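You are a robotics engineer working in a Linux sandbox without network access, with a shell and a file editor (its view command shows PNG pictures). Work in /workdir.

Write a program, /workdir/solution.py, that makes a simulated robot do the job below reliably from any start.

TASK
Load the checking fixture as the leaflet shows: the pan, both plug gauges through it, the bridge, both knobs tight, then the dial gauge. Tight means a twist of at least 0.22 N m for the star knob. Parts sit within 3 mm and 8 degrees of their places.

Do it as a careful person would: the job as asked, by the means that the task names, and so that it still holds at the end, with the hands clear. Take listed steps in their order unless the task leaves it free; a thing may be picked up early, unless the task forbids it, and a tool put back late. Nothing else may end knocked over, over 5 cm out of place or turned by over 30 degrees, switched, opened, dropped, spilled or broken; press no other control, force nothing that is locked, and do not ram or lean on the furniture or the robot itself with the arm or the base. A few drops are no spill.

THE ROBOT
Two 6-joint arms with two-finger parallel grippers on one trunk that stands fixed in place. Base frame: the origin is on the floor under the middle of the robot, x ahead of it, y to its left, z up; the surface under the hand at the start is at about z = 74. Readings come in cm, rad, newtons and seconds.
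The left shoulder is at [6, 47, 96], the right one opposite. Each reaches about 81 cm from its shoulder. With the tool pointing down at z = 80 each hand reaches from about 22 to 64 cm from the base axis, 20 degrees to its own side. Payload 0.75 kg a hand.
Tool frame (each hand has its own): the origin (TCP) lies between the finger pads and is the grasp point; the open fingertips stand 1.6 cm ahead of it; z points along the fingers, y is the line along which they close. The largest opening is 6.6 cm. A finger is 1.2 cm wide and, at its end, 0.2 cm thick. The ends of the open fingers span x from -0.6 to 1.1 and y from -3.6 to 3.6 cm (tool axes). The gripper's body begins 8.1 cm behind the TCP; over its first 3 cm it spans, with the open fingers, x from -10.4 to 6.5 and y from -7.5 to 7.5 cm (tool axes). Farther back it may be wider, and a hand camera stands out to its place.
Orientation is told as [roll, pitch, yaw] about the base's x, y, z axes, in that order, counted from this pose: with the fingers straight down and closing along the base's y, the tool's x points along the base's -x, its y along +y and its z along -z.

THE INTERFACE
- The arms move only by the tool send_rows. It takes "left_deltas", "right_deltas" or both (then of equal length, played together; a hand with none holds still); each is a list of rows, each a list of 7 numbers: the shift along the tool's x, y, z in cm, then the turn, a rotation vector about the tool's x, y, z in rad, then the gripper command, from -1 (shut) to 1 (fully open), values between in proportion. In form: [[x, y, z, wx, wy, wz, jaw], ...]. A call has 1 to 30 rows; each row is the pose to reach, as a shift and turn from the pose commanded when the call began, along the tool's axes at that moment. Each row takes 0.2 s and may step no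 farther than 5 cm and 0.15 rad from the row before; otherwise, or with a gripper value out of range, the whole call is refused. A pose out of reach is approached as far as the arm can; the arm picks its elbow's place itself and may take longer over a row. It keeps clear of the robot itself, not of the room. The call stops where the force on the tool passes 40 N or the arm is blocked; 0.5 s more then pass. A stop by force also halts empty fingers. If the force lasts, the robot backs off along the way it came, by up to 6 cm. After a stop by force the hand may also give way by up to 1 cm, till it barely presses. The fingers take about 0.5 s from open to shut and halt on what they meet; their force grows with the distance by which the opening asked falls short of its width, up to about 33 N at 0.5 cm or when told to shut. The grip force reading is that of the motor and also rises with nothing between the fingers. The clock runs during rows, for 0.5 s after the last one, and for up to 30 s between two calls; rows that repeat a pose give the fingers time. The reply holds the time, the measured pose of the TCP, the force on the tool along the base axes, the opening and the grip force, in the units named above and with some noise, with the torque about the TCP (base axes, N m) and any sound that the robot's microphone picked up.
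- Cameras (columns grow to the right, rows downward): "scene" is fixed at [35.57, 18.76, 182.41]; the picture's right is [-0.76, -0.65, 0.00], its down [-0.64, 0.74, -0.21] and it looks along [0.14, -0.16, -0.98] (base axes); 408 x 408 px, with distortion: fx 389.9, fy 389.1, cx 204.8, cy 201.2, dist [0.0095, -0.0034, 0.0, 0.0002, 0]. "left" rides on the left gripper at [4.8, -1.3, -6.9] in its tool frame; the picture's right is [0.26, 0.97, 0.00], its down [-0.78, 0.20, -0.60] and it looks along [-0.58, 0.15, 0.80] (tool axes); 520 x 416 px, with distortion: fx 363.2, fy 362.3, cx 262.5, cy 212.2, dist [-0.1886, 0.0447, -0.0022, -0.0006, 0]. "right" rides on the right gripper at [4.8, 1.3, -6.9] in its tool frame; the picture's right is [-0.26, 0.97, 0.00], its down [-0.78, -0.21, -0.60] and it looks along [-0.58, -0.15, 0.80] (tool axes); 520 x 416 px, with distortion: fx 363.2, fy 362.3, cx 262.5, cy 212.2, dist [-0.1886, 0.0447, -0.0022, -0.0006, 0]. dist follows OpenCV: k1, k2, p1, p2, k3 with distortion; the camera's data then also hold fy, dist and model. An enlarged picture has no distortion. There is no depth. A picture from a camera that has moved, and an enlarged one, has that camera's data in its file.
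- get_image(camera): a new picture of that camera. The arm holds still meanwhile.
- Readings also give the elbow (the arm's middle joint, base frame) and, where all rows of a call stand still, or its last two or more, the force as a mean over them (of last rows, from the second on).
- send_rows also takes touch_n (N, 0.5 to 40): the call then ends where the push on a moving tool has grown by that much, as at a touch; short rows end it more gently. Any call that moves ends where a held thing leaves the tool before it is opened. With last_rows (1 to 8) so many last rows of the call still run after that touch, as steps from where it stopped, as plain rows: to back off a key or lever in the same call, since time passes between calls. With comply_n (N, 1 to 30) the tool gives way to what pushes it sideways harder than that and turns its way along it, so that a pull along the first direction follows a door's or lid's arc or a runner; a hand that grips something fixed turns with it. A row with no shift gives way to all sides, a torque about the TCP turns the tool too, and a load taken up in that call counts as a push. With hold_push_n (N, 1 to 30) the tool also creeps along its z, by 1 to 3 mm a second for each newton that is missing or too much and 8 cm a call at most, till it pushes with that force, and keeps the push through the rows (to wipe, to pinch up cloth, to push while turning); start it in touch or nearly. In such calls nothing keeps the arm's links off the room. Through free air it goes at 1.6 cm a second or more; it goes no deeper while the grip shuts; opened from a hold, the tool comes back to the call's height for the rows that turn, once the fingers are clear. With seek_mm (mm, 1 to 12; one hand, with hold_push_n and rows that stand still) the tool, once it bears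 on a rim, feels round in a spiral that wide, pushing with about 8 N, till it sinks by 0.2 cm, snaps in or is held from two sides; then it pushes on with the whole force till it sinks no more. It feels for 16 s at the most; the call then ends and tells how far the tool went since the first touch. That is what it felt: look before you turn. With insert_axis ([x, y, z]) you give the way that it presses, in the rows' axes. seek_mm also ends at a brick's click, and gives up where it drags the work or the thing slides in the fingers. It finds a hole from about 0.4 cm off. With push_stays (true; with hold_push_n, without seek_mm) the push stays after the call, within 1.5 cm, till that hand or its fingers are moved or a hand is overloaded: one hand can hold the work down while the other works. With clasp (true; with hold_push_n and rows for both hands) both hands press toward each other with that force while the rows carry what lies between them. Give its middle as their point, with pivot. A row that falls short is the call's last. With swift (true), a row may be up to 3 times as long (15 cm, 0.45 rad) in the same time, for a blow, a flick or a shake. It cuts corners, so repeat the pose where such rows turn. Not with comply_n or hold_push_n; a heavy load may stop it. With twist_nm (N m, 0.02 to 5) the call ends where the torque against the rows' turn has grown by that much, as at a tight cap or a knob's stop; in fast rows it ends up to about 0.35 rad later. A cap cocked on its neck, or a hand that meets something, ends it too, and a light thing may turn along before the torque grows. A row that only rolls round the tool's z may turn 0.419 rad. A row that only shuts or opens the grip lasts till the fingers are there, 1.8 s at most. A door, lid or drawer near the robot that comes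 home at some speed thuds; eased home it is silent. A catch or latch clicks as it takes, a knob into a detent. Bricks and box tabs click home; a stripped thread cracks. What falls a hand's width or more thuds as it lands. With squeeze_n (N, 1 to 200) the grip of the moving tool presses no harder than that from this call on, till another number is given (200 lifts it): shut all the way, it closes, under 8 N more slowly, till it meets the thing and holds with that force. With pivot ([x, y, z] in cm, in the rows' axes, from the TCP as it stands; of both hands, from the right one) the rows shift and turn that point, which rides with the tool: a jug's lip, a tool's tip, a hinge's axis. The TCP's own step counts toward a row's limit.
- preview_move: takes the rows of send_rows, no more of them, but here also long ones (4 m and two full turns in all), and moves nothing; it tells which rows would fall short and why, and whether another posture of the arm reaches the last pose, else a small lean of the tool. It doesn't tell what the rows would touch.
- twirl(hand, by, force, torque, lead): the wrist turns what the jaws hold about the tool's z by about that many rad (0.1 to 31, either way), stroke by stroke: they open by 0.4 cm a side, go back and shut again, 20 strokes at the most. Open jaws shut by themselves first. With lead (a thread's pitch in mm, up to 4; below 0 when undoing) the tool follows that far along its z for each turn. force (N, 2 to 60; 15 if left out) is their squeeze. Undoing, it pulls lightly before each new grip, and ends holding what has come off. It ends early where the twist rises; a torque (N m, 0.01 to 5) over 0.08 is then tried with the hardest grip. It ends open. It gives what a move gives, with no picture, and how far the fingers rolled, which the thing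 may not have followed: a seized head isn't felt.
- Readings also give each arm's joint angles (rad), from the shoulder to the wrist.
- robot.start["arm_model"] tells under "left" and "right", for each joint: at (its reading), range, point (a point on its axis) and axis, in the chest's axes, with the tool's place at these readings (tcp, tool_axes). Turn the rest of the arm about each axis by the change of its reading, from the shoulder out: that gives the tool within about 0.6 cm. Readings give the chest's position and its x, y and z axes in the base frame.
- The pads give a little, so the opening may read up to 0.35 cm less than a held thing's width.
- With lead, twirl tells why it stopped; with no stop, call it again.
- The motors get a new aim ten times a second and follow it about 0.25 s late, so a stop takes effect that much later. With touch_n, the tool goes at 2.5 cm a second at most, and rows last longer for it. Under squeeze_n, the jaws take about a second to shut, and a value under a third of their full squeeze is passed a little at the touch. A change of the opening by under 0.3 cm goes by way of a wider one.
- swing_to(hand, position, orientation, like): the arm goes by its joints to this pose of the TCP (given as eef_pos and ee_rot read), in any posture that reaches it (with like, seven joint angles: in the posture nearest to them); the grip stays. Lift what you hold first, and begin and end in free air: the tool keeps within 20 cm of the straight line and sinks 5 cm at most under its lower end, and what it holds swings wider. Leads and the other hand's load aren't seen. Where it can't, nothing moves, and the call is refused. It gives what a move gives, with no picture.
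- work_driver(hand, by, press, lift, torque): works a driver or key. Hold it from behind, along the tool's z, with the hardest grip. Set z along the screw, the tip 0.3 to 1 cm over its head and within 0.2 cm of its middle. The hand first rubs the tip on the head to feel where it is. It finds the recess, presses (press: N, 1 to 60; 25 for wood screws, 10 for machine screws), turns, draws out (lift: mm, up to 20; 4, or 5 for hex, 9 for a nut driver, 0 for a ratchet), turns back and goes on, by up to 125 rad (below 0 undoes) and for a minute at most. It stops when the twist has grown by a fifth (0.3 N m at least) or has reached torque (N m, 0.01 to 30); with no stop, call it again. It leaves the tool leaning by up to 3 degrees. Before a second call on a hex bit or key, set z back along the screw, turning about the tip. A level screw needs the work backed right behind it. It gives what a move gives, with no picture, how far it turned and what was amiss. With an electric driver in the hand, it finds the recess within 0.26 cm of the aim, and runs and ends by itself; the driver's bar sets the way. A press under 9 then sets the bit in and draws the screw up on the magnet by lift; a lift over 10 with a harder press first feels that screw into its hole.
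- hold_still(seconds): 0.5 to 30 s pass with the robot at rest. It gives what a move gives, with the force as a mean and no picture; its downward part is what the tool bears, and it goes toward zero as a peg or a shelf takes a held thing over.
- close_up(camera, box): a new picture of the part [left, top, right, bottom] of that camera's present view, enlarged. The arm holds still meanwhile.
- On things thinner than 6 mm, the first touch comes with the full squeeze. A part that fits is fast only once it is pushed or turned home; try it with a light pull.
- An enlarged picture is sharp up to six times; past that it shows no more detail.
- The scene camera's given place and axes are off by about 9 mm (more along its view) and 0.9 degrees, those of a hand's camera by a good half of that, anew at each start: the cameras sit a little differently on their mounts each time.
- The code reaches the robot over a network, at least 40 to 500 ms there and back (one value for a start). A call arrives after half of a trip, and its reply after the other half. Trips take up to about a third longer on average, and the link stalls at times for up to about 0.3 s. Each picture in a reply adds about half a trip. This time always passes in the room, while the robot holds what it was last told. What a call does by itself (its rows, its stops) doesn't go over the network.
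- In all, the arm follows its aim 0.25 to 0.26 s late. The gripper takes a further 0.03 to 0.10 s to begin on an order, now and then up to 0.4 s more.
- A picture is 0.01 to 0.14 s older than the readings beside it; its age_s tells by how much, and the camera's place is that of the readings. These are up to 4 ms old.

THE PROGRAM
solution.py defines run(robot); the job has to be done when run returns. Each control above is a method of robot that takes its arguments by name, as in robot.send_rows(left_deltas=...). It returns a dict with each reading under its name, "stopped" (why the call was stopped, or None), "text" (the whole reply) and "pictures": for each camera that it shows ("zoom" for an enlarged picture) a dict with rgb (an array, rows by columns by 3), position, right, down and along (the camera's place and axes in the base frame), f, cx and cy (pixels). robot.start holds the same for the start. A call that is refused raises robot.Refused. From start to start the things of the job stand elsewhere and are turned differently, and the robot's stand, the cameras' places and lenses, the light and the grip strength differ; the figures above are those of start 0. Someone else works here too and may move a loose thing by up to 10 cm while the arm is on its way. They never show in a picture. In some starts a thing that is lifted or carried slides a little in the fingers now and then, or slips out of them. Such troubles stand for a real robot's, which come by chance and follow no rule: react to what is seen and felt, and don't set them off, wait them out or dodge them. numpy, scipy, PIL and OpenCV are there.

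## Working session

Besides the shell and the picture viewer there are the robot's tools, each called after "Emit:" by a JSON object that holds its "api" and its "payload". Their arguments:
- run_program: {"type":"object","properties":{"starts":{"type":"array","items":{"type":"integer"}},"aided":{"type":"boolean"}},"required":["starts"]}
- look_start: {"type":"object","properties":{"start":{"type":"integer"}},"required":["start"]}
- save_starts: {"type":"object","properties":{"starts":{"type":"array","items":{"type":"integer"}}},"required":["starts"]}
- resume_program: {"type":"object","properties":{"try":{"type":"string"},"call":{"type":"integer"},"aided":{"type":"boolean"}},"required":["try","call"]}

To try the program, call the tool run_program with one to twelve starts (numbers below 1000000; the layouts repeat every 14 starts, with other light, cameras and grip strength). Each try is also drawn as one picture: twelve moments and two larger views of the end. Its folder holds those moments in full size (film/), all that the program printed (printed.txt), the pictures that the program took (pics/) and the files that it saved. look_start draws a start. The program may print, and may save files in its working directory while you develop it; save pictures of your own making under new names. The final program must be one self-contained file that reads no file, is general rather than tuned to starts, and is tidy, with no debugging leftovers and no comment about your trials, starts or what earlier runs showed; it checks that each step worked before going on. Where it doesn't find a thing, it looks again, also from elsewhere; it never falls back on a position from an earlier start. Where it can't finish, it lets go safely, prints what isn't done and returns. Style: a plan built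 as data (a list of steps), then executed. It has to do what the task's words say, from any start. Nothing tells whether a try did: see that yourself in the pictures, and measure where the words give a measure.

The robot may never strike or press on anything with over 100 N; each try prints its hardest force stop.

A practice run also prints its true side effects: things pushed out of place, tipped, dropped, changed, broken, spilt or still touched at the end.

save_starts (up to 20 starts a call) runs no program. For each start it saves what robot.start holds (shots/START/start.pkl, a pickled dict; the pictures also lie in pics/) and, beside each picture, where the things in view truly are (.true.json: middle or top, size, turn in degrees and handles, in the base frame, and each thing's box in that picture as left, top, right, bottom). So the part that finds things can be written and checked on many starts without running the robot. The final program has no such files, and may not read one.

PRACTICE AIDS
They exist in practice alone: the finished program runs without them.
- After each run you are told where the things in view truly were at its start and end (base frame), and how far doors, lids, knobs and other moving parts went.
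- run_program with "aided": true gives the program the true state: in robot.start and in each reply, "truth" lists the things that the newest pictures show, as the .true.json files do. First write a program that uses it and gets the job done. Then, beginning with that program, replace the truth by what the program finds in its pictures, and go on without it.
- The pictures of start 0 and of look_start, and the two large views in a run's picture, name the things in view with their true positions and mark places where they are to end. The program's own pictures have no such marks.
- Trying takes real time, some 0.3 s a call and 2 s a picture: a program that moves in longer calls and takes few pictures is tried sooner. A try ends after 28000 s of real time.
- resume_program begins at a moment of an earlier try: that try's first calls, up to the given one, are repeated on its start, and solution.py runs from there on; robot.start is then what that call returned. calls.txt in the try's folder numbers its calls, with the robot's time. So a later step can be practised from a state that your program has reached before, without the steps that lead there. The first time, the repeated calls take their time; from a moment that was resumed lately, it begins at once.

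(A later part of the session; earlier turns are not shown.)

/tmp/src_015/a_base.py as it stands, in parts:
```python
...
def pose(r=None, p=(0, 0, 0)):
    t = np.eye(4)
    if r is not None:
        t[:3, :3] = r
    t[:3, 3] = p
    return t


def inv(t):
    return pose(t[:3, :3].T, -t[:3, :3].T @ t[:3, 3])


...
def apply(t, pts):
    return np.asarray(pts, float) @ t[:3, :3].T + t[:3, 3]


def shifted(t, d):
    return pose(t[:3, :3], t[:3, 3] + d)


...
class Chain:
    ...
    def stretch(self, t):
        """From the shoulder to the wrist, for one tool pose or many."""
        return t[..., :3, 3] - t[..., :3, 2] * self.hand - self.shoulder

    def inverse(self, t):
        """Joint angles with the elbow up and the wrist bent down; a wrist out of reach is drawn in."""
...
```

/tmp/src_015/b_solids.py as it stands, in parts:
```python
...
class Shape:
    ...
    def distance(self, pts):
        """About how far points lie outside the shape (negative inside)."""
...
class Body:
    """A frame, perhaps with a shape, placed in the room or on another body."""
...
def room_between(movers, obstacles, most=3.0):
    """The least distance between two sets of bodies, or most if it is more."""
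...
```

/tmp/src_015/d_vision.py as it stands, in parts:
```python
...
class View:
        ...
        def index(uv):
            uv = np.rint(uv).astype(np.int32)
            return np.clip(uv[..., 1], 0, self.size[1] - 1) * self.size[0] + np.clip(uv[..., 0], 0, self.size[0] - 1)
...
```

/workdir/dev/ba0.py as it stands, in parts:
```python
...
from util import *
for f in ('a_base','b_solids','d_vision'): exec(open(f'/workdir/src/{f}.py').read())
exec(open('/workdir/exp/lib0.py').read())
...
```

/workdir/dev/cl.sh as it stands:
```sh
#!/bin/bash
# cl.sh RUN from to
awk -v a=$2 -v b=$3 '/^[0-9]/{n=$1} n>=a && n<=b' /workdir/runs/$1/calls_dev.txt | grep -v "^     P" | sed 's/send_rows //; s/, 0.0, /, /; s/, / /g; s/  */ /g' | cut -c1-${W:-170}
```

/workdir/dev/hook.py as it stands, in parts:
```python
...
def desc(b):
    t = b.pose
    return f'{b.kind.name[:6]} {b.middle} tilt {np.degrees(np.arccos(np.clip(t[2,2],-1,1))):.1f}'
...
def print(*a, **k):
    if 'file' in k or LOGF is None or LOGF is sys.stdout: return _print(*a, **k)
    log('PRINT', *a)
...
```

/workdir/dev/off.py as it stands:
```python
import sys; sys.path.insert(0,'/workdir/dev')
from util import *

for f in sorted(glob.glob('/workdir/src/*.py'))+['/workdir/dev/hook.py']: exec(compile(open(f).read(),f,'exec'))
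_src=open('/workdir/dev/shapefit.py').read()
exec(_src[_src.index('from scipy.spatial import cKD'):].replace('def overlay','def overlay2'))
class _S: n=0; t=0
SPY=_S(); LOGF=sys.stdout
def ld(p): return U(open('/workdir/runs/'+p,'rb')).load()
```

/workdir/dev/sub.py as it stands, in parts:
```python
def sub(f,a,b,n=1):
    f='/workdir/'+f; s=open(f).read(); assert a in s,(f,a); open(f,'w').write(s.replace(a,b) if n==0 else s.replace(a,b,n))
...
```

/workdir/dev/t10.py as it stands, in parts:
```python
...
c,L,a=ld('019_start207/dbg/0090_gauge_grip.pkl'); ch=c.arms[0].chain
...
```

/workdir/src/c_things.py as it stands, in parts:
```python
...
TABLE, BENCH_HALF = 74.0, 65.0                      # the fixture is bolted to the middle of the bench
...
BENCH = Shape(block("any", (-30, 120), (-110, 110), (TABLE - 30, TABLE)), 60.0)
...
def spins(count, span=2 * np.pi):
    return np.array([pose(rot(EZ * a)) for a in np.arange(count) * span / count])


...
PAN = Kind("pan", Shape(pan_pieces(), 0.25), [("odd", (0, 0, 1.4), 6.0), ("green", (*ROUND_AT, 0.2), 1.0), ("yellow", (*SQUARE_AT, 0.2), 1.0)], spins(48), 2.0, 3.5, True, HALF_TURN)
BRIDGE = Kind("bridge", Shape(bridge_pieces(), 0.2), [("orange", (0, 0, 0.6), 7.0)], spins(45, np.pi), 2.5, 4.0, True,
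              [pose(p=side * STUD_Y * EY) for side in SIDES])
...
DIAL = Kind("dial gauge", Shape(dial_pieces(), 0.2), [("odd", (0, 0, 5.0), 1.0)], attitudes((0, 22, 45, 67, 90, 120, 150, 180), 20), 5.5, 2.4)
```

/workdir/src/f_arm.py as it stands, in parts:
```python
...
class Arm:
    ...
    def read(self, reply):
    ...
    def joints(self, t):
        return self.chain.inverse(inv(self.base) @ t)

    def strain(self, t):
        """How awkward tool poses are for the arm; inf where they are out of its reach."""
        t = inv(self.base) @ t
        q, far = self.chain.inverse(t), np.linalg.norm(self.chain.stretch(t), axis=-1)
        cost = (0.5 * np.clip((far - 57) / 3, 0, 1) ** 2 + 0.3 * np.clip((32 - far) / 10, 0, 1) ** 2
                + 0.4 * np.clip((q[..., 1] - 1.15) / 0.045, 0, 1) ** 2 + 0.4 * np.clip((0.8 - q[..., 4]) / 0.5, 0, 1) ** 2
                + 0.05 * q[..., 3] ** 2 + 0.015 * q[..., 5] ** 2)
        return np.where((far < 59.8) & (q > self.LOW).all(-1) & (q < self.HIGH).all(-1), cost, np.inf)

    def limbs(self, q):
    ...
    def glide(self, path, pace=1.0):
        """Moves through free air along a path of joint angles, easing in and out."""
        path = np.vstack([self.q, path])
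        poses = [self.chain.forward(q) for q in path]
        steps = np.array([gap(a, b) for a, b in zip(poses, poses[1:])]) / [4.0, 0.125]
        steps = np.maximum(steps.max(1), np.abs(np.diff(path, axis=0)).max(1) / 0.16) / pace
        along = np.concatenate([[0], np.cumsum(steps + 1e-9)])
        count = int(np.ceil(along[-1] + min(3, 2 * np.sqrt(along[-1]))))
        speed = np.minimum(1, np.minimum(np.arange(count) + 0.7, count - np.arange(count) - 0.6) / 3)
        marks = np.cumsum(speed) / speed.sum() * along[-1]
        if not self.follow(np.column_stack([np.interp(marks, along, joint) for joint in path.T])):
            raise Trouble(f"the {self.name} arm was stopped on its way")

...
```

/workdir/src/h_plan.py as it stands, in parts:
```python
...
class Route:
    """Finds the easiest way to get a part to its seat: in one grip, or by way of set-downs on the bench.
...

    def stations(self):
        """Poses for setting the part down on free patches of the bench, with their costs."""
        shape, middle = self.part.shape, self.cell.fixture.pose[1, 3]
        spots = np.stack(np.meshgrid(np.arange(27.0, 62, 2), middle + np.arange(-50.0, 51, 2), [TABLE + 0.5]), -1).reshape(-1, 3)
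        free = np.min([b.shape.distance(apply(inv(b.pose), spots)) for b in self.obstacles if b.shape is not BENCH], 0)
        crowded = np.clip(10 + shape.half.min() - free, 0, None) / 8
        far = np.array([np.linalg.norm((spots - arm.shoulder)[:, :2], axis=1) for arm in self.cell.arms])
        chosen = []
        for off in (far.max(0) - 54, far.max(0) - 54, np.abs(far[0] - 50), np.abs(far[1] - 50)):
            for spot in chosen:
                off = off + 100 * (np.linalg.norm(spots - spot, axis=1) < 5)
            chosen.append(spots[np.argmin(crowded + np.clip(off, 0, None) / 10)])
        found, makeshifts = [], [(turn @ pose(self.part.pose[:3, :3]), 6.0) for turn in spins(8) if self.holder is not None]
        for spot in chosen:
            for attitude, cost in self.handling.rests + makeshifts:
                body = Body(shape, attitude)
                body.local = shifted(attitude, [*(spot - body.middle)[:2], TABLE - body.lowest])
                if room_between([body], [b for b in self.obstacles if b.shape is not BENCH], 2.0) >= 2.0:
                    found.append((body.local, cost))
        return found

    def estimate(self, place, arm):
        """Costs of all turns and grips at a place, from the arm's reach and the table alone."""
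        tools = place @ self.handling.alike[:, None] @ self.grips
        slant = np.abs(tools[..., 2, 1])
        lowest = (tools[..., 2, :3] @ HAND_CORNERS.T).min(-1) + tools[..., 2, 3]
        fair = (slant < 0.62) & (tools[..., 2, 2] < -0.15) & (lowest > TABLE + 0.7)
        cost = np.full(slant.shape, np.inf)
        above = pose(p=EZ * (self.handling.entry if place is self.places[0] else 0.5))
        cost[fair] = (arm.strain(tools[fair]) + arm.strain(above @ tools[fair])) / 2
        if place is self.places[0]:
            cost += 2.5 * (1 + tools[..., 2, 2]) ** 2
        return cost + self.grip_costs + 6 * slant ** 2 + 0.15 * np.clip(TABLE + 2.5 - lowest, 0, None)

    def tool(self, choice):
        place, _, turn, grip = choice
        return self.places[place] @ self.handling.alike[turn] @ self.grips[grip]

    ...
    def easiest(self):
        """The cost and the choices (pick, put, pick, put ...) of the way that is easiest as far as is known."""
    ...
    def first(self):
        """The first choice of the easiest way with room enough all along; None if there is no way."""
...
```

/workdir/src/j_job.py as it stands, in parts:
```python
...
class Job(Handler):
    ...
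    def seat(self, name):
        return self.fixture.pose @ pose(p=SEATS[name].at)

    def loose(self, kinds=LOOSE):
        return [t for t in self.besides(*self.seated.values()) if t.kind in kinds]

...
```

```bash
cd /workdir && cat dev/t10.py; OMP_NUM_THREADS=1 python3 dev/t10.py 2>&1 | tail -60
```

```text
from off import *
import re
c,L,a=ld('019_start207/dbg/0090_gauge_grip.pkl'); ch=c.arms[0].chain
def wt(q):
    tool, points, axes = ch.links(q); weight = np.zeros(6)
    for kg, at, count in ((0.8, points[1:3].mean(0), 2), (0.9, points[2:4].mean(0), 3), (0.9, apply(tool, -12.5 * EZ), 6)):
        weight[:count] += (np.cross(at - points, -0.0981 * kg * EZ) * axes).sum(1)[:count]
    return weight[1], np.hypot(*(tool[:2,3]-ch.shoulder[:2]))
rows=[]
for f in sorted(glob.glob('/workdir/runs/01[6789]*/calls_dev.txt')):
    L=open(f).read().split('\n')
    for i,l in enumerate(L[:-1]):
        if not l[:1].isdigit() or not L[i+1].startswith('     moved'): continue
        q=np.delete(np.array(eval(l[l.index('q[')+1:])),2); w=float(re.search(r' w([\d.-]+)',l)[1]); g=float(re.search(r' g([\d.-]+)',l)[1])
        mv,ms,lg=[np.array(x.split(),float) for x in re.findall(r'\[(.*?)\]',L[i+1].replace('-',' -').replace('e -','e-'))]
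        kind='none' if g<10 else 'pan' if .07<w<.4 else 'bridge' if 2.45<w<2.7 else 'dial' if w>3.8 else 'knob' if w>2.9 else 'plug'
        if mv[1]<-1.5 and abs(mv[0])<1 and abs(mv[2])<3: rows.append((kind,*wt(q),wt(q-np.radians(mv+ms))[0],lg[1],ms[1],f.split('/')[3],l.split()[0]))
for k in ('none','plug','knob','dial','bridge','pan'):
    r=sorted([x for x in rows if x[0]==k],key=lambda x:-x[1]); print(k,len(r))
    for x in (r[:7]+r[7::len(r)//4] if k!='pan' else r[:26:2]+r[26:40]+r[40::6]): print('   w %.2f reach %.0f w0 %.2f lag %.2f miss %.2f %s %s'%x[1:])
   w 10.36 reach 67 w0 10.43 lag 3.41 miss 0.13 018_start118 362
   w 10.28 reach 64 w0 10.31 lag 2.12 miss 3.24 018_start115 712
   w 10.23 reach 62 w0 10.30 lag 3.45 miss 0.02 018_start118 524
   w 9.62 reach 57 w0 9.71 lag 3.36 miss 0.55 018_start118 579
   w 8.63 reach 53 w0 8.79 lag 2.73 miss 0.04 017_start105 583
   w 7.62 reach 44 w0 7.81 lag 2.65 miss 0.29 019_start206 352
dial 32
   w 10.58 reach 68 w0 10.61 lag 3.50 miss -0.06 018_start123 729
   w 10.34 reach 68 w0 10.35 lag 7.84 miss 4.02 018_start122 864
   w 10.31 reach 68 w0 10.33 lag 2.50 miss 4.57 018_start122 870
   w 10.28 reach 68 w0 10.31 lag 2.51 miss 4.62 018_start122 872
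   w 10.28 reach 68 w0 10.28 lag 2.51 miss 4.83 018_start122 874
   w 10.27 reach 68 w0 10.27 lag 2.51 miss 4.82 018_start122 876
   w 10.23 reach 65 w0 10.36 lag 2.50 miss -0.74 017_start40 657
   w 10.19 reach 65 w0 10.29 lag 2.65 miss -0.48 019_start208 646
   w 9.37 reach 59 w0 9.49 lag 2.91 miss -0.09 019_start206 684
   w 8.08 reach 48 w0 8.22 lag 3.31 miss 0.36 018_start118 830
   w 5.39 reach 37 w0 5.67 lag 2.15 miss 0.21 019_start203 781
bridge 27
   w 10.34 reach 65 w0 10.42 lag 3.81 miss 0.30 018_start113 292
   w 10.18 reach 62 w0 10.22 lag 3.62 miss 0.69 019_start201 390
   w 10.13 reach 58 w0 10.18 lag 3.37 miss 0.36 019_start210 257
   w 9.95 reach 57 w0 10.03 lag 3.35 miss 0.34 018_start123 354
   w 9.87 reach 58 w0 9.96 lag 3.35 miss 0.52 018_start114 308
   w 9.87 reach 56 w0 9.92 lag 3.02 miss 0.16 019_start202 260
   w 9.86 reach 55 w0 9.91 lag 3.33 miss 0.14 018_start118 244
   w 9.75 reach 50 w0 9.80 lag 3.14 miss 0.16 019_start206 293
   w 9.43 reach 62 w0 9.53 lag 3.58 miss 1.17 019_start206 258
   w 9.01 reach 55 w0 9.10 lag 3.10 miss 0.39 017_start102 292
   w 7.60 reach 52 w0 7.75 lag 2.86 miss 0.38 018_start113 264
pan 49
   w 10.31 reach 68 w0 10.29 lag 2.66 miss 4.97 019_start207 129
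   w 10.29 reach 67 w0 10.28 lag 2.65 miss 5.06 019_start207 127
   w 10.27 reach 67 w0 10.23 lag 9.23 miss 5.25 019_start207 117
   w 10.23 reach 66 w0 10.23 lag 2.31 miss 5.02 019_start207 115
   w 10.22 reach 66 w0 10.27 lag 3.95 miss 1.18 019_start207 87
   w 10.20 reach 66 w0 10.19 lag 2.26 miss 5.16 019_start207 109
   w 10.19 reach 66 w0 10.22 lag 1.87 miss 5.06 019_start207 95
   w 10.19 reach 66 w0 10.19 lag 1.88 miss 5.03 019_start207 97
   w 10.18 reach 66 w0 10.19 lag 8.23 miss 4.90 019_start207 103
   w 9.97 reach 57 w0 10.04 lag 4.03 miss 0.93 018_start123 129
   w 9.47 reach 50 w0 9.56 lag 3.49 miss 0.43 017_start105 252
   w 9.38 reach 50 w0 9.49 lag 3.88 miss 0.67 019_start203 199
   w 9.11 reach 60 w0 9.26 lag 3.89 miss 1.03 018_start115 111
   w 9.05 reach 49 w0 9.16 lag 3.40 miss 0.83 019_start202 83
   w 9.05 reach 52 w0 9.18 lag 3.52 miss 0.52 017_start105 178
   w 8.63 reach 49 w0 8.76 lag 3.41 miss 0.60 019_start200 123
   w 8.63 reach 49 w0 8.75 lag 3.53 miss 0.91 017_start102 123
   w 8.60 reach 49 w0 8.74 lag 3.26 miss 0.59 017_start18 117
   w 8.43 reach 46 w0 8.57 lag 3.65 miss 1.09 019_start209 87
   w 8.41 reach 48 w0 8.55 lag 3.17 miss 0.43 019_start205 82
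   w 8.38 reach 46 w0 8.52 lag 3.33 miss 0.44 018_start125 108
   w 8.34 reach 45 w0 8.48 lag 3.34 miss 0.76 019_start204 85
   w 8.31 reach 39 w0 8.42 lag 3.29 miss 0.59 018_start115 81
   w 8.28 reach 45 w0 8.42 lag 3.34 miss 0.79 018_start120 102
   w 8.27 reach 48 w0 8.43 lag 3.37 miss 1.00 017_start105 119
   w 8.12 reach 47 w0 8.27 lag 3.11 miss 0.66 018_start112 92
   w 8.11 reach 47 w0 8.27 lag 3.00 miss 0.42 019_start210 91
   w 7.65 reach 48 w0 7.84 lag 3.01 miss 0.74 018_start113 85
   w 6.18 reach 38 w0 6.45 lag 2.77 miss 0.66 018_start121 109
```

```bash
cd /workdir && OMP_NUM_THREADS=1 python3 dev/t10.py 2>&1 | head -32; W=190 dev/cl.sh 018_start122 860 880 | grep -v "moved \[0. 0. 0";  W=190 dev/cl.sh 018_start115 709 716 | grep -v "moved \[0. 0. 0"; grep -c "arm was stopped" runs/01[5-9]*/log.txt | grep -v ":0"
```

```text
none 260
   w 10.75 reach 71 w0 10.79 lag 1.90 miss 2.46 018_start112 231
   w 10.70 reach 72 w0 10.75 lag 4.00 miss 0.69 018_start112 235
   w 10.67 reach 72 w0 10.74 lag 3.59 miss 0.36 019_start200 368
   w 10.65 reach 72 w0 10.72 lag 3.04 miss 0.18 018_start113 399
   w 10.59 reach 72 w0 10.69 lag 2.19 miss -0.70 019_start208 362
   w 10.57 reach 71 w0 10.67 lag 2.74 miss -0.83 019_start210 852
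   w 10.55 reach 67 w0 10.60 lag 3.84 miss -0.10 018_start122 451
   w 10.53 reach 71 w0 10.59 lag 3.32 miss -0.04 018_start121 215
   w 10.08 reach 61 w0 10.19 lag 3.63 miss 0.26 018_start114 283
   w 9.84 reach 66 w0 9.92 lag 3.15 miss -0.78 018_start122 953
   w 9.31 reach 55 w0 9.42 lag 3.08 miss -0.02 019_start201 735
plug 177
   w 10.61 reach 72 w0 10.67 lag 2.97 miss 0.05 019_start210 155
   w 10.59 reach 72 w0 10.63 lag 3.21 miss 0.31 018_start112 151
   w 10.43 reach 66 w0 10.47 lag 3.59 miss 0.06 018_start121 284
   w 10.39 reach 70 w0 10.52 lag 3.12 miss 0.20 019_start203 158
   w 10.32 reach 70 w0 10.40 lag 3.30 miss -0.14 018_start112 203
   w 10.32 reach 66 w0 10.37 lag 3.69 miss 0.15 018_start121 336
   w 10.29 reach 66 w0 10.37 lag 1.90 miss 1.39 018_start122 833
   w 10.29 reach 70 w0 10.37 lag 3.13 miss -0.18 019_start210 208
   w 10.08 reach 61 w0 10.14 lag 3.38 miss -0.01 018_start121 2557
   w 9.63 reach 61 w0 9.70 lag 3.26 miss 0.11 018_start121 3110
   w 9.06 reach 61 w0 9.12 lag 2.97 miss 0.02 018_start121 3507
knob 66
   w 10.62 reach 72 w0 10.65 lag 3.34 miss 0.02 019_start200 83
   w 10.59 reach 72 w0 10.63 lag 3.08 miss -0.12 017_start102 84
   w 10.55 reach 69 w0 10.60 lag 2.95 miss 0.01 019_start205 299
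   w 10.54 reach 72 w0 10.60 lag 3.11 miss -0.14 017_start18 83
   w 10.37 reach 67 w0 10.46 lag 3.28 miss -0.16 019_start202 464
   w 10.36 reach 67 w0 10.43 lag 3.41 miss 0.13 018_start118 362
   w 10.28 reach 64 w0 10.31 lag 2.12 miss 3.24 018_start115 712
860 1561.1 left n9 p[55.11 -0.66 83.86] F[0.7 -0.2 3.3] T[0.19 0.14 0.01] w6.0 g0.2 q[0.778 0.986 0.826 -0.04 0.747 0.682]
 moved [ 0. 2.42 0. -0.58 -1.93 -0.1 ] miss [ 0. -0.07 -0.01 -0.2 -0.24 0.12] lag [-0.03 0.46 1.18 1. -0.39 -0.4 ]
861 1563.1 left n7 p[55.03 -0.6 82.8] F[-7.2 6.3 1.0] T[-0.09 -0.13 -0.02] w6.0 g0.0 q[0.778 1.002 0.824 -0.038 0.744 0.682]
 moved [ 0. 0.84 0. 0.15 -0.35 -0.03] miss [-0.01 0.14 -0.11 -0.05 0.17 0.02] lag [-0.04 0.61 1.07 0.99 -0.17 -0.41]
862 1564.1 left n2 p[55.05 -0.7 82.78] F[-0.4 0.2 -1.7] T[-0.08 -0.14 -0.02] w6.0 g0.0 q[0.778 1.002 0.824 -0.035 0.738 0.682]
863 1565.8 left n2 p[55.07 -0.67 82.81] F[-4.0 3.0 0.2] T[-0.18 -0.19 0.01] w4.05 g32.5 q[0.778 1.002 0.824 -0.038 0.74 0.682]
864 1568.0 left n8 p[55.06 0.07 83.0] F[21.4 -20.2 -13.8] T[-0.22 -0.33 0.08] w4.05 g32.7 q[0.771 0.998 0.812 -0.035 0.789 0.681]
 moved [ 0. -4.23 0. 0.23 2.92 -0.4 ] miss [-0.44 4.02 -0.65 -0.08 -0.1 0.31] lag [-0.47 7.84 0.46 0.75 -0.35 0.21]
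865 1569.1 left n3 p[55.08 0.14 82.99] F[5.8 -5.3 0.2] T[-0.11 -0.07 0.05] w4.05 g32.9 q[0.771 0.998 0.813 -0.04 0.791 0.679]
868 1572.2 left n21 p[55.1 0.29 83.08] F[-1.0 1.6 -2.0] T[-0.18 -0.07 0.0] w4.05 g32.6 q[0.77 0.997 0.812 -0.04 0.799 0.672]
 moved [ 16.55 -6.4 16.51 -74.15 10.74 64.45] miss [-16.64 6.31 -16.59 74.13 -10.27 -64.85] lag [-0.38 2.49 0.61 0.73 -0.33 -0.2 ]
869 1573.2 left n2 p[55.1 0.29 83.07] F[-1.8 1.0 -1.2] T[-0.18 -0.1 0.01] w4.05 g32.9 q[0.77 0.997 0.812 -0.04 0.799 0.672]
870 1575.1 left n5 p[55.19 0.54 83.16] F[6.1 -4.4 -0.5] T[0.19 0.16 0.02] w4.05 g32.9 q[0.766 0.988 0.827 -0.04 0.791 0.672]
 moved [ 0. -5.08 0. 0. 0. 0. ] miss [-0.21 4.57 0.86 0.02 -0.47 -0. ] lag [-0.38 2.5 0.61 0.73 -0.33 -0.2 ]
871 1576.1 left n2 p[55.18 0.53 83.13] F[4.6 -4.7 0.2] T[0.18 0.14 0.03] w4.05 g32.9 q[0.766 0.988 0.827 -0.038 0.789 0.672]
872 1577.8 left n5 p[55.21 0.73 83.19] F[-0.9 0.9 -1.2] T[-0.15 -0.09 0.01] w4.05 g33.0 q[0.763 0.979 0.841 -0.04 0.782 0.672]
 moved [ 0. -5.09 0. 0. 0. 0. ] miss [-0.12 4.62 0.82 -0.1 -0.41 -0.02] lag [-0.39 2.51 0.64 0.81 -0.4 -0.21]
873 1578.8 left n2 p[55.21 0.73 83.18] F[-1.9 2.3 -0.9] T[-0.09 -0.05 0.01] w4.05 g32.4 q[0.763 0.979 0.841 -0.042 0.782 0.672]
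874 1580.8 left n5 p[55.46 0.93 83.52] F[-2.3 1.9 -1.2] T[-0.15 -0.1 0.01] w4.05 g33.0 q[0.757 0.976 0.841 -0.042 0.784 0.668]
 moved [ 0. -5.1 0. 0. 0. 0. ] miss [-0.28 4.83 -0.05 0.02 0.12 -0.2 ] lag [-0.38 2.51 0.64 0.74 -0.4 -0.19]
875 1581.7 left n2 p[55.46 0.94 83.52] F[-2.0 2.1 -0.7] T[-0.12 -0.08 -0.01] w4.05 g32.8 q[0.757 0.976 0.841 -0.042 0.784 0.668]
876 1583.4 left n5 p[55.63 1.08 83.83] F[0.9 -0.5 0.5] T[0.15 0.18 0.02] w4.05 g32.6 q[0.756 0.97 0.84 -0.045 0.789 0.668]
 moved [ 0. -5.09 0. 0. 0. 0. ] miss [-0.14 4.82 -0.06 -0.19 0.25 0.01] lag [-0.38 2.51 0.65 0.73 -0.4 -0.21]
877 1584.4 left n2 p[55.63 1.08 83.82] F[0.3 -1.3 0.4] T[0.15 0.19 0.03] w4.05 g32.6 q[0.756 0.972 0.84 -0.045 0.787 0.668]
878 1586.3 left n5 p[56.3 0.57 89.69] F[13.3 -12.2 -2.4] T[0.11 0.21 0.02] w4.05 g32.9 q[0.756 0.885 0.841 -0.047 0.784 0.672]
 moved [ 0. -5.09 0. 0. 0. 0. ] miss [-0.05 0.14 0.06 -0.11 -0.18 0.24] lag [-0.43 4.52 0.71 0.61 -0.65 0.02]
879 1587.1 swing_to left n0 p[56.06 0.59 89.75] F[-5.1 5.2 -4.7] T[-0.16 -0.11 0.0] w4.05 g32.7 q[0.759 0.881 0.841 -0.058 0.794 0.672]
880 1591.4 left n18 p[50.58 -0.44 90.11] F[-4.1 7.5 0.7] T[-0.11 0.01 -0.2] w4.05 g33.6 q[1.068 0.892 1.094 -1.335 0.986 1.803]
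 moved [ 17.18 0.28 14.86 -73.13 10.52 64.85] miss [ 0.48 0.31 -0.4 -0.06 0.47 -0.06] lag [-0.2 0.91 -0.11 0.76 -0.07 -0.36]
709 1500.8 right n7 p[55.18 -5.28 80.88] F[-4.4 -4.8 2.3] T[-0.09 0.2 0.03] w4.48 g0.1 q[0.627 1.042 0.756 0.291 1.038 0.476]
 moved [ 0. 0.71 0. -0.11 -0.66 0.09] miss [ 0.02 -0.11 0.23 0.11 -0.07 -0.1 ] lag [-0.09 0.42 0.47 -0.12 0.09 -0.12]
710 1502.0 right n2 p[55.2 -5.28 80.72] F[9.1 6.9 -1.5] T[-0.07 0.13 0.0] w4.48 g0.0 q[0.627 1.044 0.759 0.291 1.035 0.475]
711 1503.5 right n2 p[55.21 -5.29 80.74] F[7.4 5.3 -0.7] T[-0.06 0.1 0.02] w3.27 g25.6 q[0.627 1.044 0.759 0.291 1.035 0.475]
712 1506.2 right n8 p[55.32 -6.16 82.08] F[-10.3 -7.5 -3.0] T[0.13 -0.16 -0.08] w3.27 g25.7 q[0.618 1.025 0.744 0.272 1.091 0.499]
 moved [ 0. -4.33 0. -0.41 3.1 1.08] miss [-0.53 3.24 -0.84 -0.69 0.12 0.28] lag [-0.1 2.12 0.52 -0.03 -0.16 -0.21]
713 1507.5 right n2 p[55.11 -6.35 81.43] F[11.5 6.6 -1.7] T[-0.12 0.17 0.02] w3.27 g25.6 q[0.616 1.026 0.761 0.272 1.082 0.497]
714 1509.5 right n6 p[55.19 -6.66 81.57] F[-8.0 -5.9 -2.5] T[0.13 -0.2 -0.1] w3.27 g25.2 q[0.613 1.009 0.791 0.274 1.063 0.494]
 moved [ 0. -5.42 0. 0. 0. 0. ] miss [-0.24 4.45 1.71 0.06 -1.1 -0.19] lag [-0.12 2.17 1.07 -0.01 -0.55 -0.3 ]
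715 1510.8 right n2 p[55.2 -6.67 81.58] F[-7.9 -5.6 -2.9] T[0.15 -0.2 -0.06] w3.27 g25.7 q[0.613 1.009 0.789 0.274 1.065 0.494]
716 1513.2 right n6 p[56.06 -6.09 87.46] F[15.5 10.9 -1.5] T[-0.09 0.14 0.0] w3.27 g25.5 q[0.613 0.915 0.794 0.274 1.059 0.496]
 moved [ 0. -5.44 0. 0. 0. 0. ] miss [-0. 0.03 0.31 0.01 -0.3 0.09] lag [-0.13 3.79 1.31 -0.01 -0.77 -0.2 ]
runs/015_start36/log.txt:1
runs/017_start18/log.txt:1
runs/018_start112/log.txt:2
runs/018_start113/log.txt:2
runs/018_start114/log.txt:1
runs/018_start115/log.txt:6
runs/018_start118/log.txt:2
runs/018_start120/log.txt:2
runs/018_start122/log.txt:11
runs/018_start123/log.txt:2
runs/018_start125/log.txt:2
runs/019_start203/log.txt:1
runs/019_start207/log.txt:19
runs/019_start208/log.txt:1
runs/019_start211/log.txt:1
```

```bash
cd /workdir && grep -h calibrated runs/019_*/log.txt runs/018_start123/log.txt runs/015_start25/log.txt 2>/dev/null| sed 's/  */ /g' | cut -c1-250
```

```text
[44 88s] calibrated left base [-1.79 0.08 0.03] [-0. 0.05 -0.04] off [ 0.03 0.04 -0.26 0.18 -0.41 0.42] mount [-0.16 0.27 -1.1 ] [-0.07 -0.07 -0.41] chi [1.0, 31.0, 1.0, 3.0, -0.0, 1.0, -1.0, 3.0, -1.0, 1.0, -1.0]
[66 139s] calibrated right base [-0.86 0.1 -0.1 ] [-0.14 -0.12 0.23] off [ 0.03 0.74 -0.68 -2.14 3.43 0.01] mount [-0.58 -0.18 0.15] [-0.2 0.04 0.36] chi [3.0, 10.0, 8.0, 3.0, -1.0, 8.0, -1.0, 4.0, -1.0, 4.0]
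[53 94s] calibrated left base [-0.19 1.15 0.1 ] [ 0.04 -0.01 0.4 ] off [-0.02 -0.1 0.22 2.4 -2.45 3.12] mount [ 0.59 -0.4 0.84] [ 0.21 -0.49 0.13] chi [2.0, 2.0, 1.0, 3.0, -1.0, 1.0, -1.0, 2.0, -0.0, 1.0]
[77 160s] calibrated right base [-1.42 0.96 -0.06] [-0.09 -0.04 1.01] off [ 0.07 0.36 -0.27 -4.56 -0.93 3.42] mount [ 0.32 -0.31 0.05] [-0.28 -0.64 -0.04] chi [3.0, 4.0, 2.0, 1.0, -1.0, 13.0, -0.0, 7.0, -1.0, 2.0, -1.0]
[42 76s] calibrated left base [0.32 0.79 0.1 ] [-0.06 0.05 2.23] off [-0.12 -0.23 -0.06 4.35 -1.74 3.2 ] mount [0.07 0.7 0.57] [-0.09 -0.43 0.31] chi [2.0, 6.0, 4.0, 28.0, -2.0, 2.0, -1.0, 7.0, -1.0, 2.0, -1.0]
[66 132s] calibrated right base [0.61 0.41 0.08] [-0. -0.01 0.62] off [ 0.02 -0.2 0.42 1.67 -0.35 -0.57] mount [-0.28 0.12 0.5 ] [-0.42 0.01 0.08] chi [1.0, 2.0, 1.0, 0.0, -1.0, 3.0, -1.0, 0.0, -1.0, 2.0, -0.0]
[59 105s] calibrated left base [-1.57 -1.26 0.02] [0.03 0.02 0.09] off [ 0.02 0.21 -0.29 -1.96 -0.25 0.23] mount [0.03 0.21 0.43] [-0.11 0.28 -0.04] chi [2.0, 1.0, 1.0, 1.0, -1.0, 2.0, -1.0, 2.0, -1.0, 1.0, -1.0]
[83 169s] calibrated right base [-1.27 -1.21 -0.02] [0.01 0.07 0.68] off [ 0.06 0.04 -0.24 -0.07 -0.67 0.59] mount [ 0.27 0.48 -0.41] [ 0.53 0.29 -0.12] chi [3.0, 1.0, 1.0, 2.0, -1.0, 2.0, -1.0, 1.0, -1.0, 2.0, -1.0]
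[40 71s] calibrated left base [-0.11 0.13 0.06] [ 0.06 -0.01 0.86] off [-0.04 -0.03 0.2 -0.24 -1.64 -0.98] mount [-0.2 0.02 0.36] [0.31 0.39 0. ] chi [5.0, 2.0, 1.0, 1.0, -1.0, 1.0, -1.0, 2.0, -1.0, 2.0, -1.0]
[64 133s] calibrated right base [0.47 0.12 0.01] [-0.01 0.07 1.23] off [ 0.06 -0.16 0.28 -1.04 0.68 -0.75] mount [-0.38 0.03 0.33] [-0.28 -0.34 -0.23] chi [2.0, 3.0, 1.0, 4.0, -1.0, 1.0, -1.0, 1.0, -1.0, 9.0, -1.0]
[41 83s] calibrated left base [0.29 0.59 0.1 ] [ 0.06 0.02 -1.4 ] off [ 0.07 -0.04 0.44 -0.66 2.01 4.06] mount [ 0.1 -0.64 0.1 ] [-0.04 0.31 -0.17] chi [2.0, 2.0, 2.0, 1.0, -0.0, 1.0, -0.0, 4.0, -0.0, 2.0, -0.0]
[64 141s] calibrated right base [-0.15 0.45 0.02] [-0.03 0. -1.08] off [-0.06 -0.05 0.23 -0.32 0.75 2.5 ] mount [0.09 0.13 0.17] [-0.11 0.44 0.12] chi [2.0, 2.0, 1.0, 0.0, -1.0, 1.0, -1.0, 1.0, -1.0, 1.0, -1.0]
[40 76s] calibrated left base [-0.52 0.23 0.01] [ 0.08 0.01 -0.27] off [ 0.02 0.4 -0.46 -2.67 0.69 0.65] mount [ 0.33 0.59 -0.15] [ 0.34 0.2 -0.95] chi [5.0, 2.0, 2.0, 1.0, -1.0, 1.0, 1.0, -1.0, 3.0, -1.0]
[64 138s] calibrated right base [ 0.21 0.07 -0.06] [ 0.04 0.09 -0.26] off [-0.02 -0.11 -0.27 2.82 -0.96 -1.71] mount [-0.28 -0.49 1.06] [0.26 0.4 0.45] chi [3.0, 1.0, 1.0, 6.0, -0.0, 1.0, -0.0, 5.0, -0.0, 2.0, -0.0]
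[44 84s] calibrated left base [-1.91 1.45 0.04] [ 0.06 -0.02 -0.59] off [ 0.06 0.39 -0.26 -2.67 -2.69 0.59] mount [ 0.28 -0.09 0.1 ] [ 0.14 -0.1 -0.47] chi [6.0, 33.0, 4.0, 7.0, -0.0, 5.0, -0.0, 1.0, -1.0, 25.0, -1.0]
[68 147s] calibrated right base [-0.23 1.53 0.03] [ 0.07 0.06 -0.6 ] off [-0.03 -0.12 -0.1 2.36 -0.56 -1.44] mount [-0.31 -0.26 -0.41] [ 0.33 -0.17 0.1 ] chi [5.0, 1.0, 2.0, 1.0, -1.0, 2.0, -1.0, 5.0, -1.0, 2.0, -1.0]
[51 101s] calibrated left base [-0.94 -0.05 0.12] [-0.04 0.04 -0.34] off [ 0.03 -0.01 0.01 0.96 2.07 0.02] mount [-0.17 0.21 -0.47] [-0.11 0.34 0.11] chi [3.0, 10.0, 1.0, 2.0, -1.0, 1.0, -2.0, 4.0, 1.0, -2.0]
[74 159s] calibrated right base [-2.18 -0.23 0.01] [-0.08 -0.02 0.14] off [ 0.04 0.15 0.09 -2.43 0.2 -0.19] mount [ 0. 0.14 -0.24] [0.03 0.26 0.02] chi [3.0, 3.0, 1.0, 2.0, -1.0, 0.0, -1.0, 2.0, -1.0, 2.0, -1.0]
[42 91s] calibrated left base [-0.56 0.15 0.04] [ 0.12 -0. -0.14] off [ 0.02 0.37 -0.19 -2.76 2.05 -4.17] mount [ 0.07 0.06 -0.98] [-0.72 -0.04 0.35] chi [1.0, 33.0, 7.0, 16.0, -1.0, 1.0, -1.0, 2.0, -1.0, 4.0, -1.0]
[66 159s] calibrated right base [-0.48 -0.05 -0.03] [-0. -0.01 -0.41] off [-0.02 0.15 -0.45 3.03 -1.64 -0.07] mount [-0.67 -0.43 0.16] [-0.25 -0.31 0.09] chi [1.0, 1.0, 2.0, 3.0, -0.0, 6.0, -0.0, 3.0, -0.0, 2.0, -0.0]
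[49 85s] calibrated left base [-0.42 0.84 0.04] [-0.01 0.06 -0.45] off [ 0.03 -0.06 0.12 0.63 1.22 0.03] mount [ 0.74 -0.53 0.11] [-0.15 0.5 -0.44] chi [1.0, 2.0, 1.0, 0.0, -0.0, 2.0, -0.0, 4.0, -1.0, 1.0, -0.0]
[74 148s] calibrated right base [-0.55 0.91 -0.03] [-0.04 -0.05 -0.74] off [-0.03 0.18 -0.12 -0.21 1.32 0.61] mount [0.12 0.01 0.36] [-0.03 -0.4 0.33] chi [1.0, 1.0, 2.0, 2.0, -0.0, 1.0, -0.0, 2.0, -1.0, 1.0, -1.0]
[47 86s] calibrated left base [0.2 0.33 0.04] [-0.09 0.18 0.03] off [-0. -0.24 -0.32 2.95 0.53 -2.19] mount [ 0.34 -0.24 0.02] [ 0.42 0.22 -0.23] chi [6.0, 5.0, 7.0, 2.0, -1.0, 13.0, 7.0, -1.0, 14.0, -1.0]
[71 148s] calibrated right base [ 0.05 0.26 -0.03] [-0.04 0.03 -0.4 ] off [-0.02 0.02 0.11 -1.31 1.83 1.56] mount [ 0.06 -0.1 -0.17] [-0.52 0.11 0.27] chi [4.0, 4.0, 2.0, 2.0, -1.0, 0.0, -1.0, 1.0, -1.0, 3.0, -1.0]
[50 88s] calibrated left base [-2.06 1.07 -0.01] [ 0.05 -0.04 -1.31] off [ 0.1 0.17 0.05 -2.62 -2.74 0.49] mount [ 0.25 -0.15 0.82] [-0.04 0.06 -0.07] chi [2.0, 7.0, 4.0, 2.0, -0.0, 13.0, -0.0, 5.0, -0.0, 2.0, -0.0]
[74 150s] calibrated right base [-0.55 1.26 0.07] [ 0.11 0.08 -1.34] off [-0.07 -0.07 -0.16 2.33 -0.54 -1.39] mount [-0.59 0.19 0.35] [ 0.28 -0.09 -0.04] chi [4.0, 2.0, 0.0, 7.0, -1.0, 1.0, -1.0, 2.0, -1.0, 2.0, -1.0]
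```

View /workdir/runs/019_start207/pics/000_scene.png

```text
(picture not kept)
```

```bash
cd /workdir && cat dev/sub.py && cat > /tmp/e.py <<'E'
from sub import *
sub('f_arm','''    def strain(self, t):
        """How awkward tool poses are for the arm; inf where they are out of its reach."""
        t = inv(self.base) @ t
        q, far = self.chain.inverse(t), np.linalg.norm(self.chain.stretch(t), axis=-1)
        cost = (0.5 * np.clip((far - 57) / 3, 0, 1) ** 2 + 0.3 * np.clip((32 - far) / 10, 0, 1) ** 2
                + 0.4 * np.clip((q[..., 1] - 1.15) / 0.045, 0, 1) ** 2 + 0.4 * np.clip((0.8 - q[..., 4]) / 0.5, 0, 1) ** 2
                + 0.05 * q[..., 3] ** 2 + 0.015 * q[..., 5] ** 2)
        return np.where((far < 59.8) & (q > self.LOW).all(-1) & (q < self.HIGH).all(-1), cost, np.inf)
''','''    def burden(self, q, kg):
        """How hard the shoulder works with so much in the hand: 0 while it lifts with ease, 1 where it barely can."""
        chain, slope = self.chain, q[..., 1] + q[..., 2]
        hand = np.cos(q[..., 4]) * np.sin(slope) + np.sin(q[..., 4]) * np.cos(q[..., 3]) * np.cos(slope)
        kg_cm = (2.2 + kg) * chain.upper * np.sin(q[..., 1] + chain.crank) + (1.35 + kg) * chain.fore * np.sin(slope) + (6.7 + kg * chain.hand) * hand
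        return np.maximum(kg_cm - 116, 0) / 15

    def strain(self, t, kg=0.0):
        """How awkward tool poses are for the arm; inf where they are beyond its reach or its strength."""
        t = inv(self.base) @ t
        q, far = self.chain.inverse(t), np.linalg.norm(self.chain.stretch(t), axis=-1)
        burden = self.burden(q, kg)
        cost = (0.5 * np.clip((far - 57) / 3, 0, 1) ** 2 + 0.3 * np.clip((32 - far) / 10, 0, 1) ** 2
                + 0.4 * np.clip((q[..., 1] - 1.15) / 0.045, 0, 1) ** 2 + 0.4 * np.clip((0.8 - q[..., 4]) / 0.5, 0, 1) ** 2
                + 0.05 * q[..., 3] ** 2 + 0.015 * q[..., 5] ** 2 + 6 * burden ** 2)
        return np.where((far < 59.8) & (burden < 1) & (q > self.LOW).all(-1) & (q < self.HIGH).all(-1), cost, np.inf)
''')
sub('f_arm','''        """Moves through free air along a path of joint angles, easing in and out."""''','''        """Moves through free air along a path of joint angles, easing in and out. A burdened shoulder rises slowly."""''')
sub('f_arm','''        along = np.concatenate''','''        if self.held:
            steps = np.maximum(steps, -np.diff(path[:, 1]) * self.burden(path[:-1], KILOS.get(self.held.kind, 0.0)) / 0.0035)
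        along = np.concatenate''')
sub('h_plan','''        cost[fair] = (arm.strain(tools[fair]) + arm.strain(above @ tools[fair])) / 2''','''        cost[fair] = arm.strain(np.array([tools[fair], above @ tools[fair]]), KILOS.get(self.part.kind, 0.0)).mean(0)''')
open('/workdir/src/c_things.py','a').write('KILOS = {PAN: 0.4, BRIDGE: 0.2, DIAL: 0.15}        # of the parts whose weight matters\n')
E
PYTHONPATH=dev python3 /tmp/e.py; cat > dev/t12.py <<'E'
from off import *
c,n,_=ld('019_start207/dbg/ck_0070.pkl')
for t in c.things: print(desc(t))
arm=c.arms[1]; q=np.array([1.155,1.01,.91,.25,.75,2.63]); print(arm.burden(q,.4))
p=c.loose([PAN])[0]; t0=time.time(); r=Route(c,p,c.seat('pan')); r.first(); print(time.time()-t0)
print(np.unique(np.round([Body(PAN.shape,t).middle for t in r.places[1:r.source]]),axis=0,return_counts=True))
for ch in r.easiest()[1]: a=c.arms[ch[1]]; print(a.burden(a.joints(r.tool(ch)),.4))
E
OMP_NUM_THREADS=1 python3 dev/t12.py
```

```text
def sub(f,a,b,n=1):
    f='/workdir/'+f; s=open(f).read(); assert a in s,(f,a); open(f,'w').write(s.replace(a,b) if n==0 else s.replace(a,b,n))
def cut(f,a,b,new):
    f='/workdir/'+f; s=open(f).read(); i=s.index(a); j=s.index(b,i) if b else len(s); open(f,'w').write(s[:i]+new+s[j:])
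fixtur [ 51.63 -19.43  78.3 ] tilt 0.0
leafle [ 81.61 -18.69  87.3 ] tilt 0.0
rack [ 52.58 -47.87  76.8 ] tilt 0.0
bridge [42.36 -1.95 74.59] tilt 0.0
pan [36.89 17.12 75.4 ] tilt 0.0
round  [ 38.77 -19.7   76.15] tilt 29.3
square [ 63.84 -22.14  76.21] tilt 0.6
star k [ 47.84 -52.    76.61] tilt 1.1
star k [ 40.83 -31.85  75.01] tilt 1.3
dial g [ 45.31 -42.2   76.11] tilt 47.1Traceback (most recent call last):
  File "/tmp/e.py", line 2, in <module>
    sub('f_arm','''    def strain(self, t):
    ~~~^^^^^^^^^^^^^^^^^^^^^^^^^^^^^^^^^^^^
            """How awkward tool poses are for the arm; inf where they are out of its reach."""
            ^^^^^^^^^^^^^^^^^^^^^^^^^^^^^^^^^^^^^^^^^^^^^^^^^^^^^^^^^^^^^^^^^^^^^^^^^^^^^^^^^^
    ...<21 lines>...
            return np.where((far < 59.8) & (burden < 1) & (q > self.LOW).all(-1) & (q < self.HIGH).all(-1), cost, np.inf)
            ^^^^^^^^^^^^^^^^^^^^^^^^^^^^^^^^^^^^^^^^^^^^^^^^^^^^^^^^^^^^^^^^^^^^^^^^^^^^^^^^^^^^^^^^^^^^^^^^^^^^^^^^^^^^^
    ''')
    ^^^^
  File "/workdir/dev/sub.py", line 2, in sub
    f='/workdir/'+f; s=open(f).read(); assert a in s,(f,a); open(f,'w').write(s.replace(a,b) if n==0 else s.replace(a,b,n))
                       ~~~~^^^
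FileNotFoundError: [Errno 2] No such file or directory: '/workdir/f_arm'
Traceback (most recent call last):
  File "/workdir/dev/t12.py", line 4, in <module>
    arm=c.arms[1]; q=np.array([1.155,1.01,.91,.25,.75,2.63]); print(arm.burden(q,.4))
                                                                    ^^^^^^^^^^
AttributeError: 'Arm' object has no attribute 'burden'
```

```bash
cd /workdir && cat > dev/sub.py <<'E'
def P(f): return '/workdir/'+f if '.' in f else f'/workdir/src/{f}.py'
def sub(f,a,b,n=1):
    f=P(f); s=open(f).read(); assert a in s,(f,a); open(f,'w').write(s.replace(a,b) if n==0 else s.replace(a,b,n))
def cut(f,a,b,new):
    f=P(f); s=open(f).read(); i=s.index(a); j=s.index(b,i) if b else len(s); open(f,'w').write(s[:i]+new+s[j:])
E
PYTHONPATH=dev python3 /tmp/e.py; OMP_NUM_THREADS=1 python3 dev/t12.py | tail -n +11
```

```text
0.959979705858558
[0 0s] route pan 7.3 r@s0(29,17) lean48 a48 o1.8 c5.4 > r@0(51,-12) lean48 a48 o1.2 c1.9
0.0751490592956543
(array([[ 43.,  17.,  75.],
       [ 49., -69.,  75.]]), array([12, 12]))
0.7684188924100804
0.0
```

```bash
cd /workdir && cat > /tmp/e.py <<'E'
from sub import *
cut('h_plan','    def stations(self):','    def estimate(','''    def stations(self):
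        """Poses for setting the part down on free patches of the bench, with their costs: for both arms, and for each."""
        def poses_at(spot):
            for attitude, cost in self.handling.rests + makeshifts:
                body = Body(shape, attitude)
                body.local = shifted(attitude, [*(spot - body.middle)[:2], TABLE - body.lowest])
                if room_between([body], walls, 2.0) >= 2.0:
                    yield body.local, cost
        shape, middle = self.part.shape, self.cell.fixture.pose[1, 3]
        makeshifts = [(turn @ pose(self.part.pose[:3, :3]), 6.0) for turn in spins(8) if self.holder is not None]
        walls = [b for b in self.obstacles if b.shape is not BENCH]
        spots = np.stack(np.meshgrid(np.arange(27.0, 62, 2), middle + np.arange(-50.0, 51, 2), [TABLE + 0.5]), -1).reshape(-1, 3)
        free = np.min([b.shape.distance(apply(inv(b.pose), spots)) for b in walls], 0) - np.median(shape.half)
        crowded = np.clip(10 - free, 0, None) / 8 + 100 * (free < 2)
        far = np.array([np.linalg.norm((spots - arm.shoulder)[:, :2], axis=1) for arm in self.cell.arms])
        found = []
        for off in (far.max(0) - 54, far.max(0) - 54, np.abs(far[0] - 50), np.abs(far[1] - 50)):
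            for spot in spots[np.argsort(crowded + np.clip(off, 0, None) / 10)[:30]]:
                poses = list(poses_at(spot))
                if poses:
                    found, crowded = found + poses, crowded + 100 * (np.linalg.norm(spots - spot, axis=1) < 5)
                    break
        return found

''')
E
PYTHONPATH=dev python3 /tmp/e.py; OMP_NUM_THREADS=1 python3 dev/t12.py | tail -n +11; grep -n "is not BENCH" src/*.py
```

```text
0.959979705858558
[0 0s] route pan 1.4 l@s0(38,22) lean0 a0 o1.8 c0.0 > l@1(29,11) lean0 a0 o1.8 c0.0 > r@1(29,2) lean0 a0 o1.8 c0.0 > r@0(47,-20) lean0 a0 o1.8 c0.1
0.11082887649536133
(array([[ 29.,   7.,  75.],
       [ 29.,  13.,  75.],
       [ 45.,  19.,  75.],
       [ 49., -69.,  75.]]), array([ 4, 12, 12, 12]))
0.0
0.0
0.0
0.0
src/h_plan.py:108:        walls = [b for b in self.obstacles if b.shape is not BENCH]
src/h_plan.py:147:        others = [b for b in self.obstacles if b.shape is not BENCH]
src/j_job.py:76:        walls = [b for b in self.obstacles(part) if b.shape is not BENCH]
```

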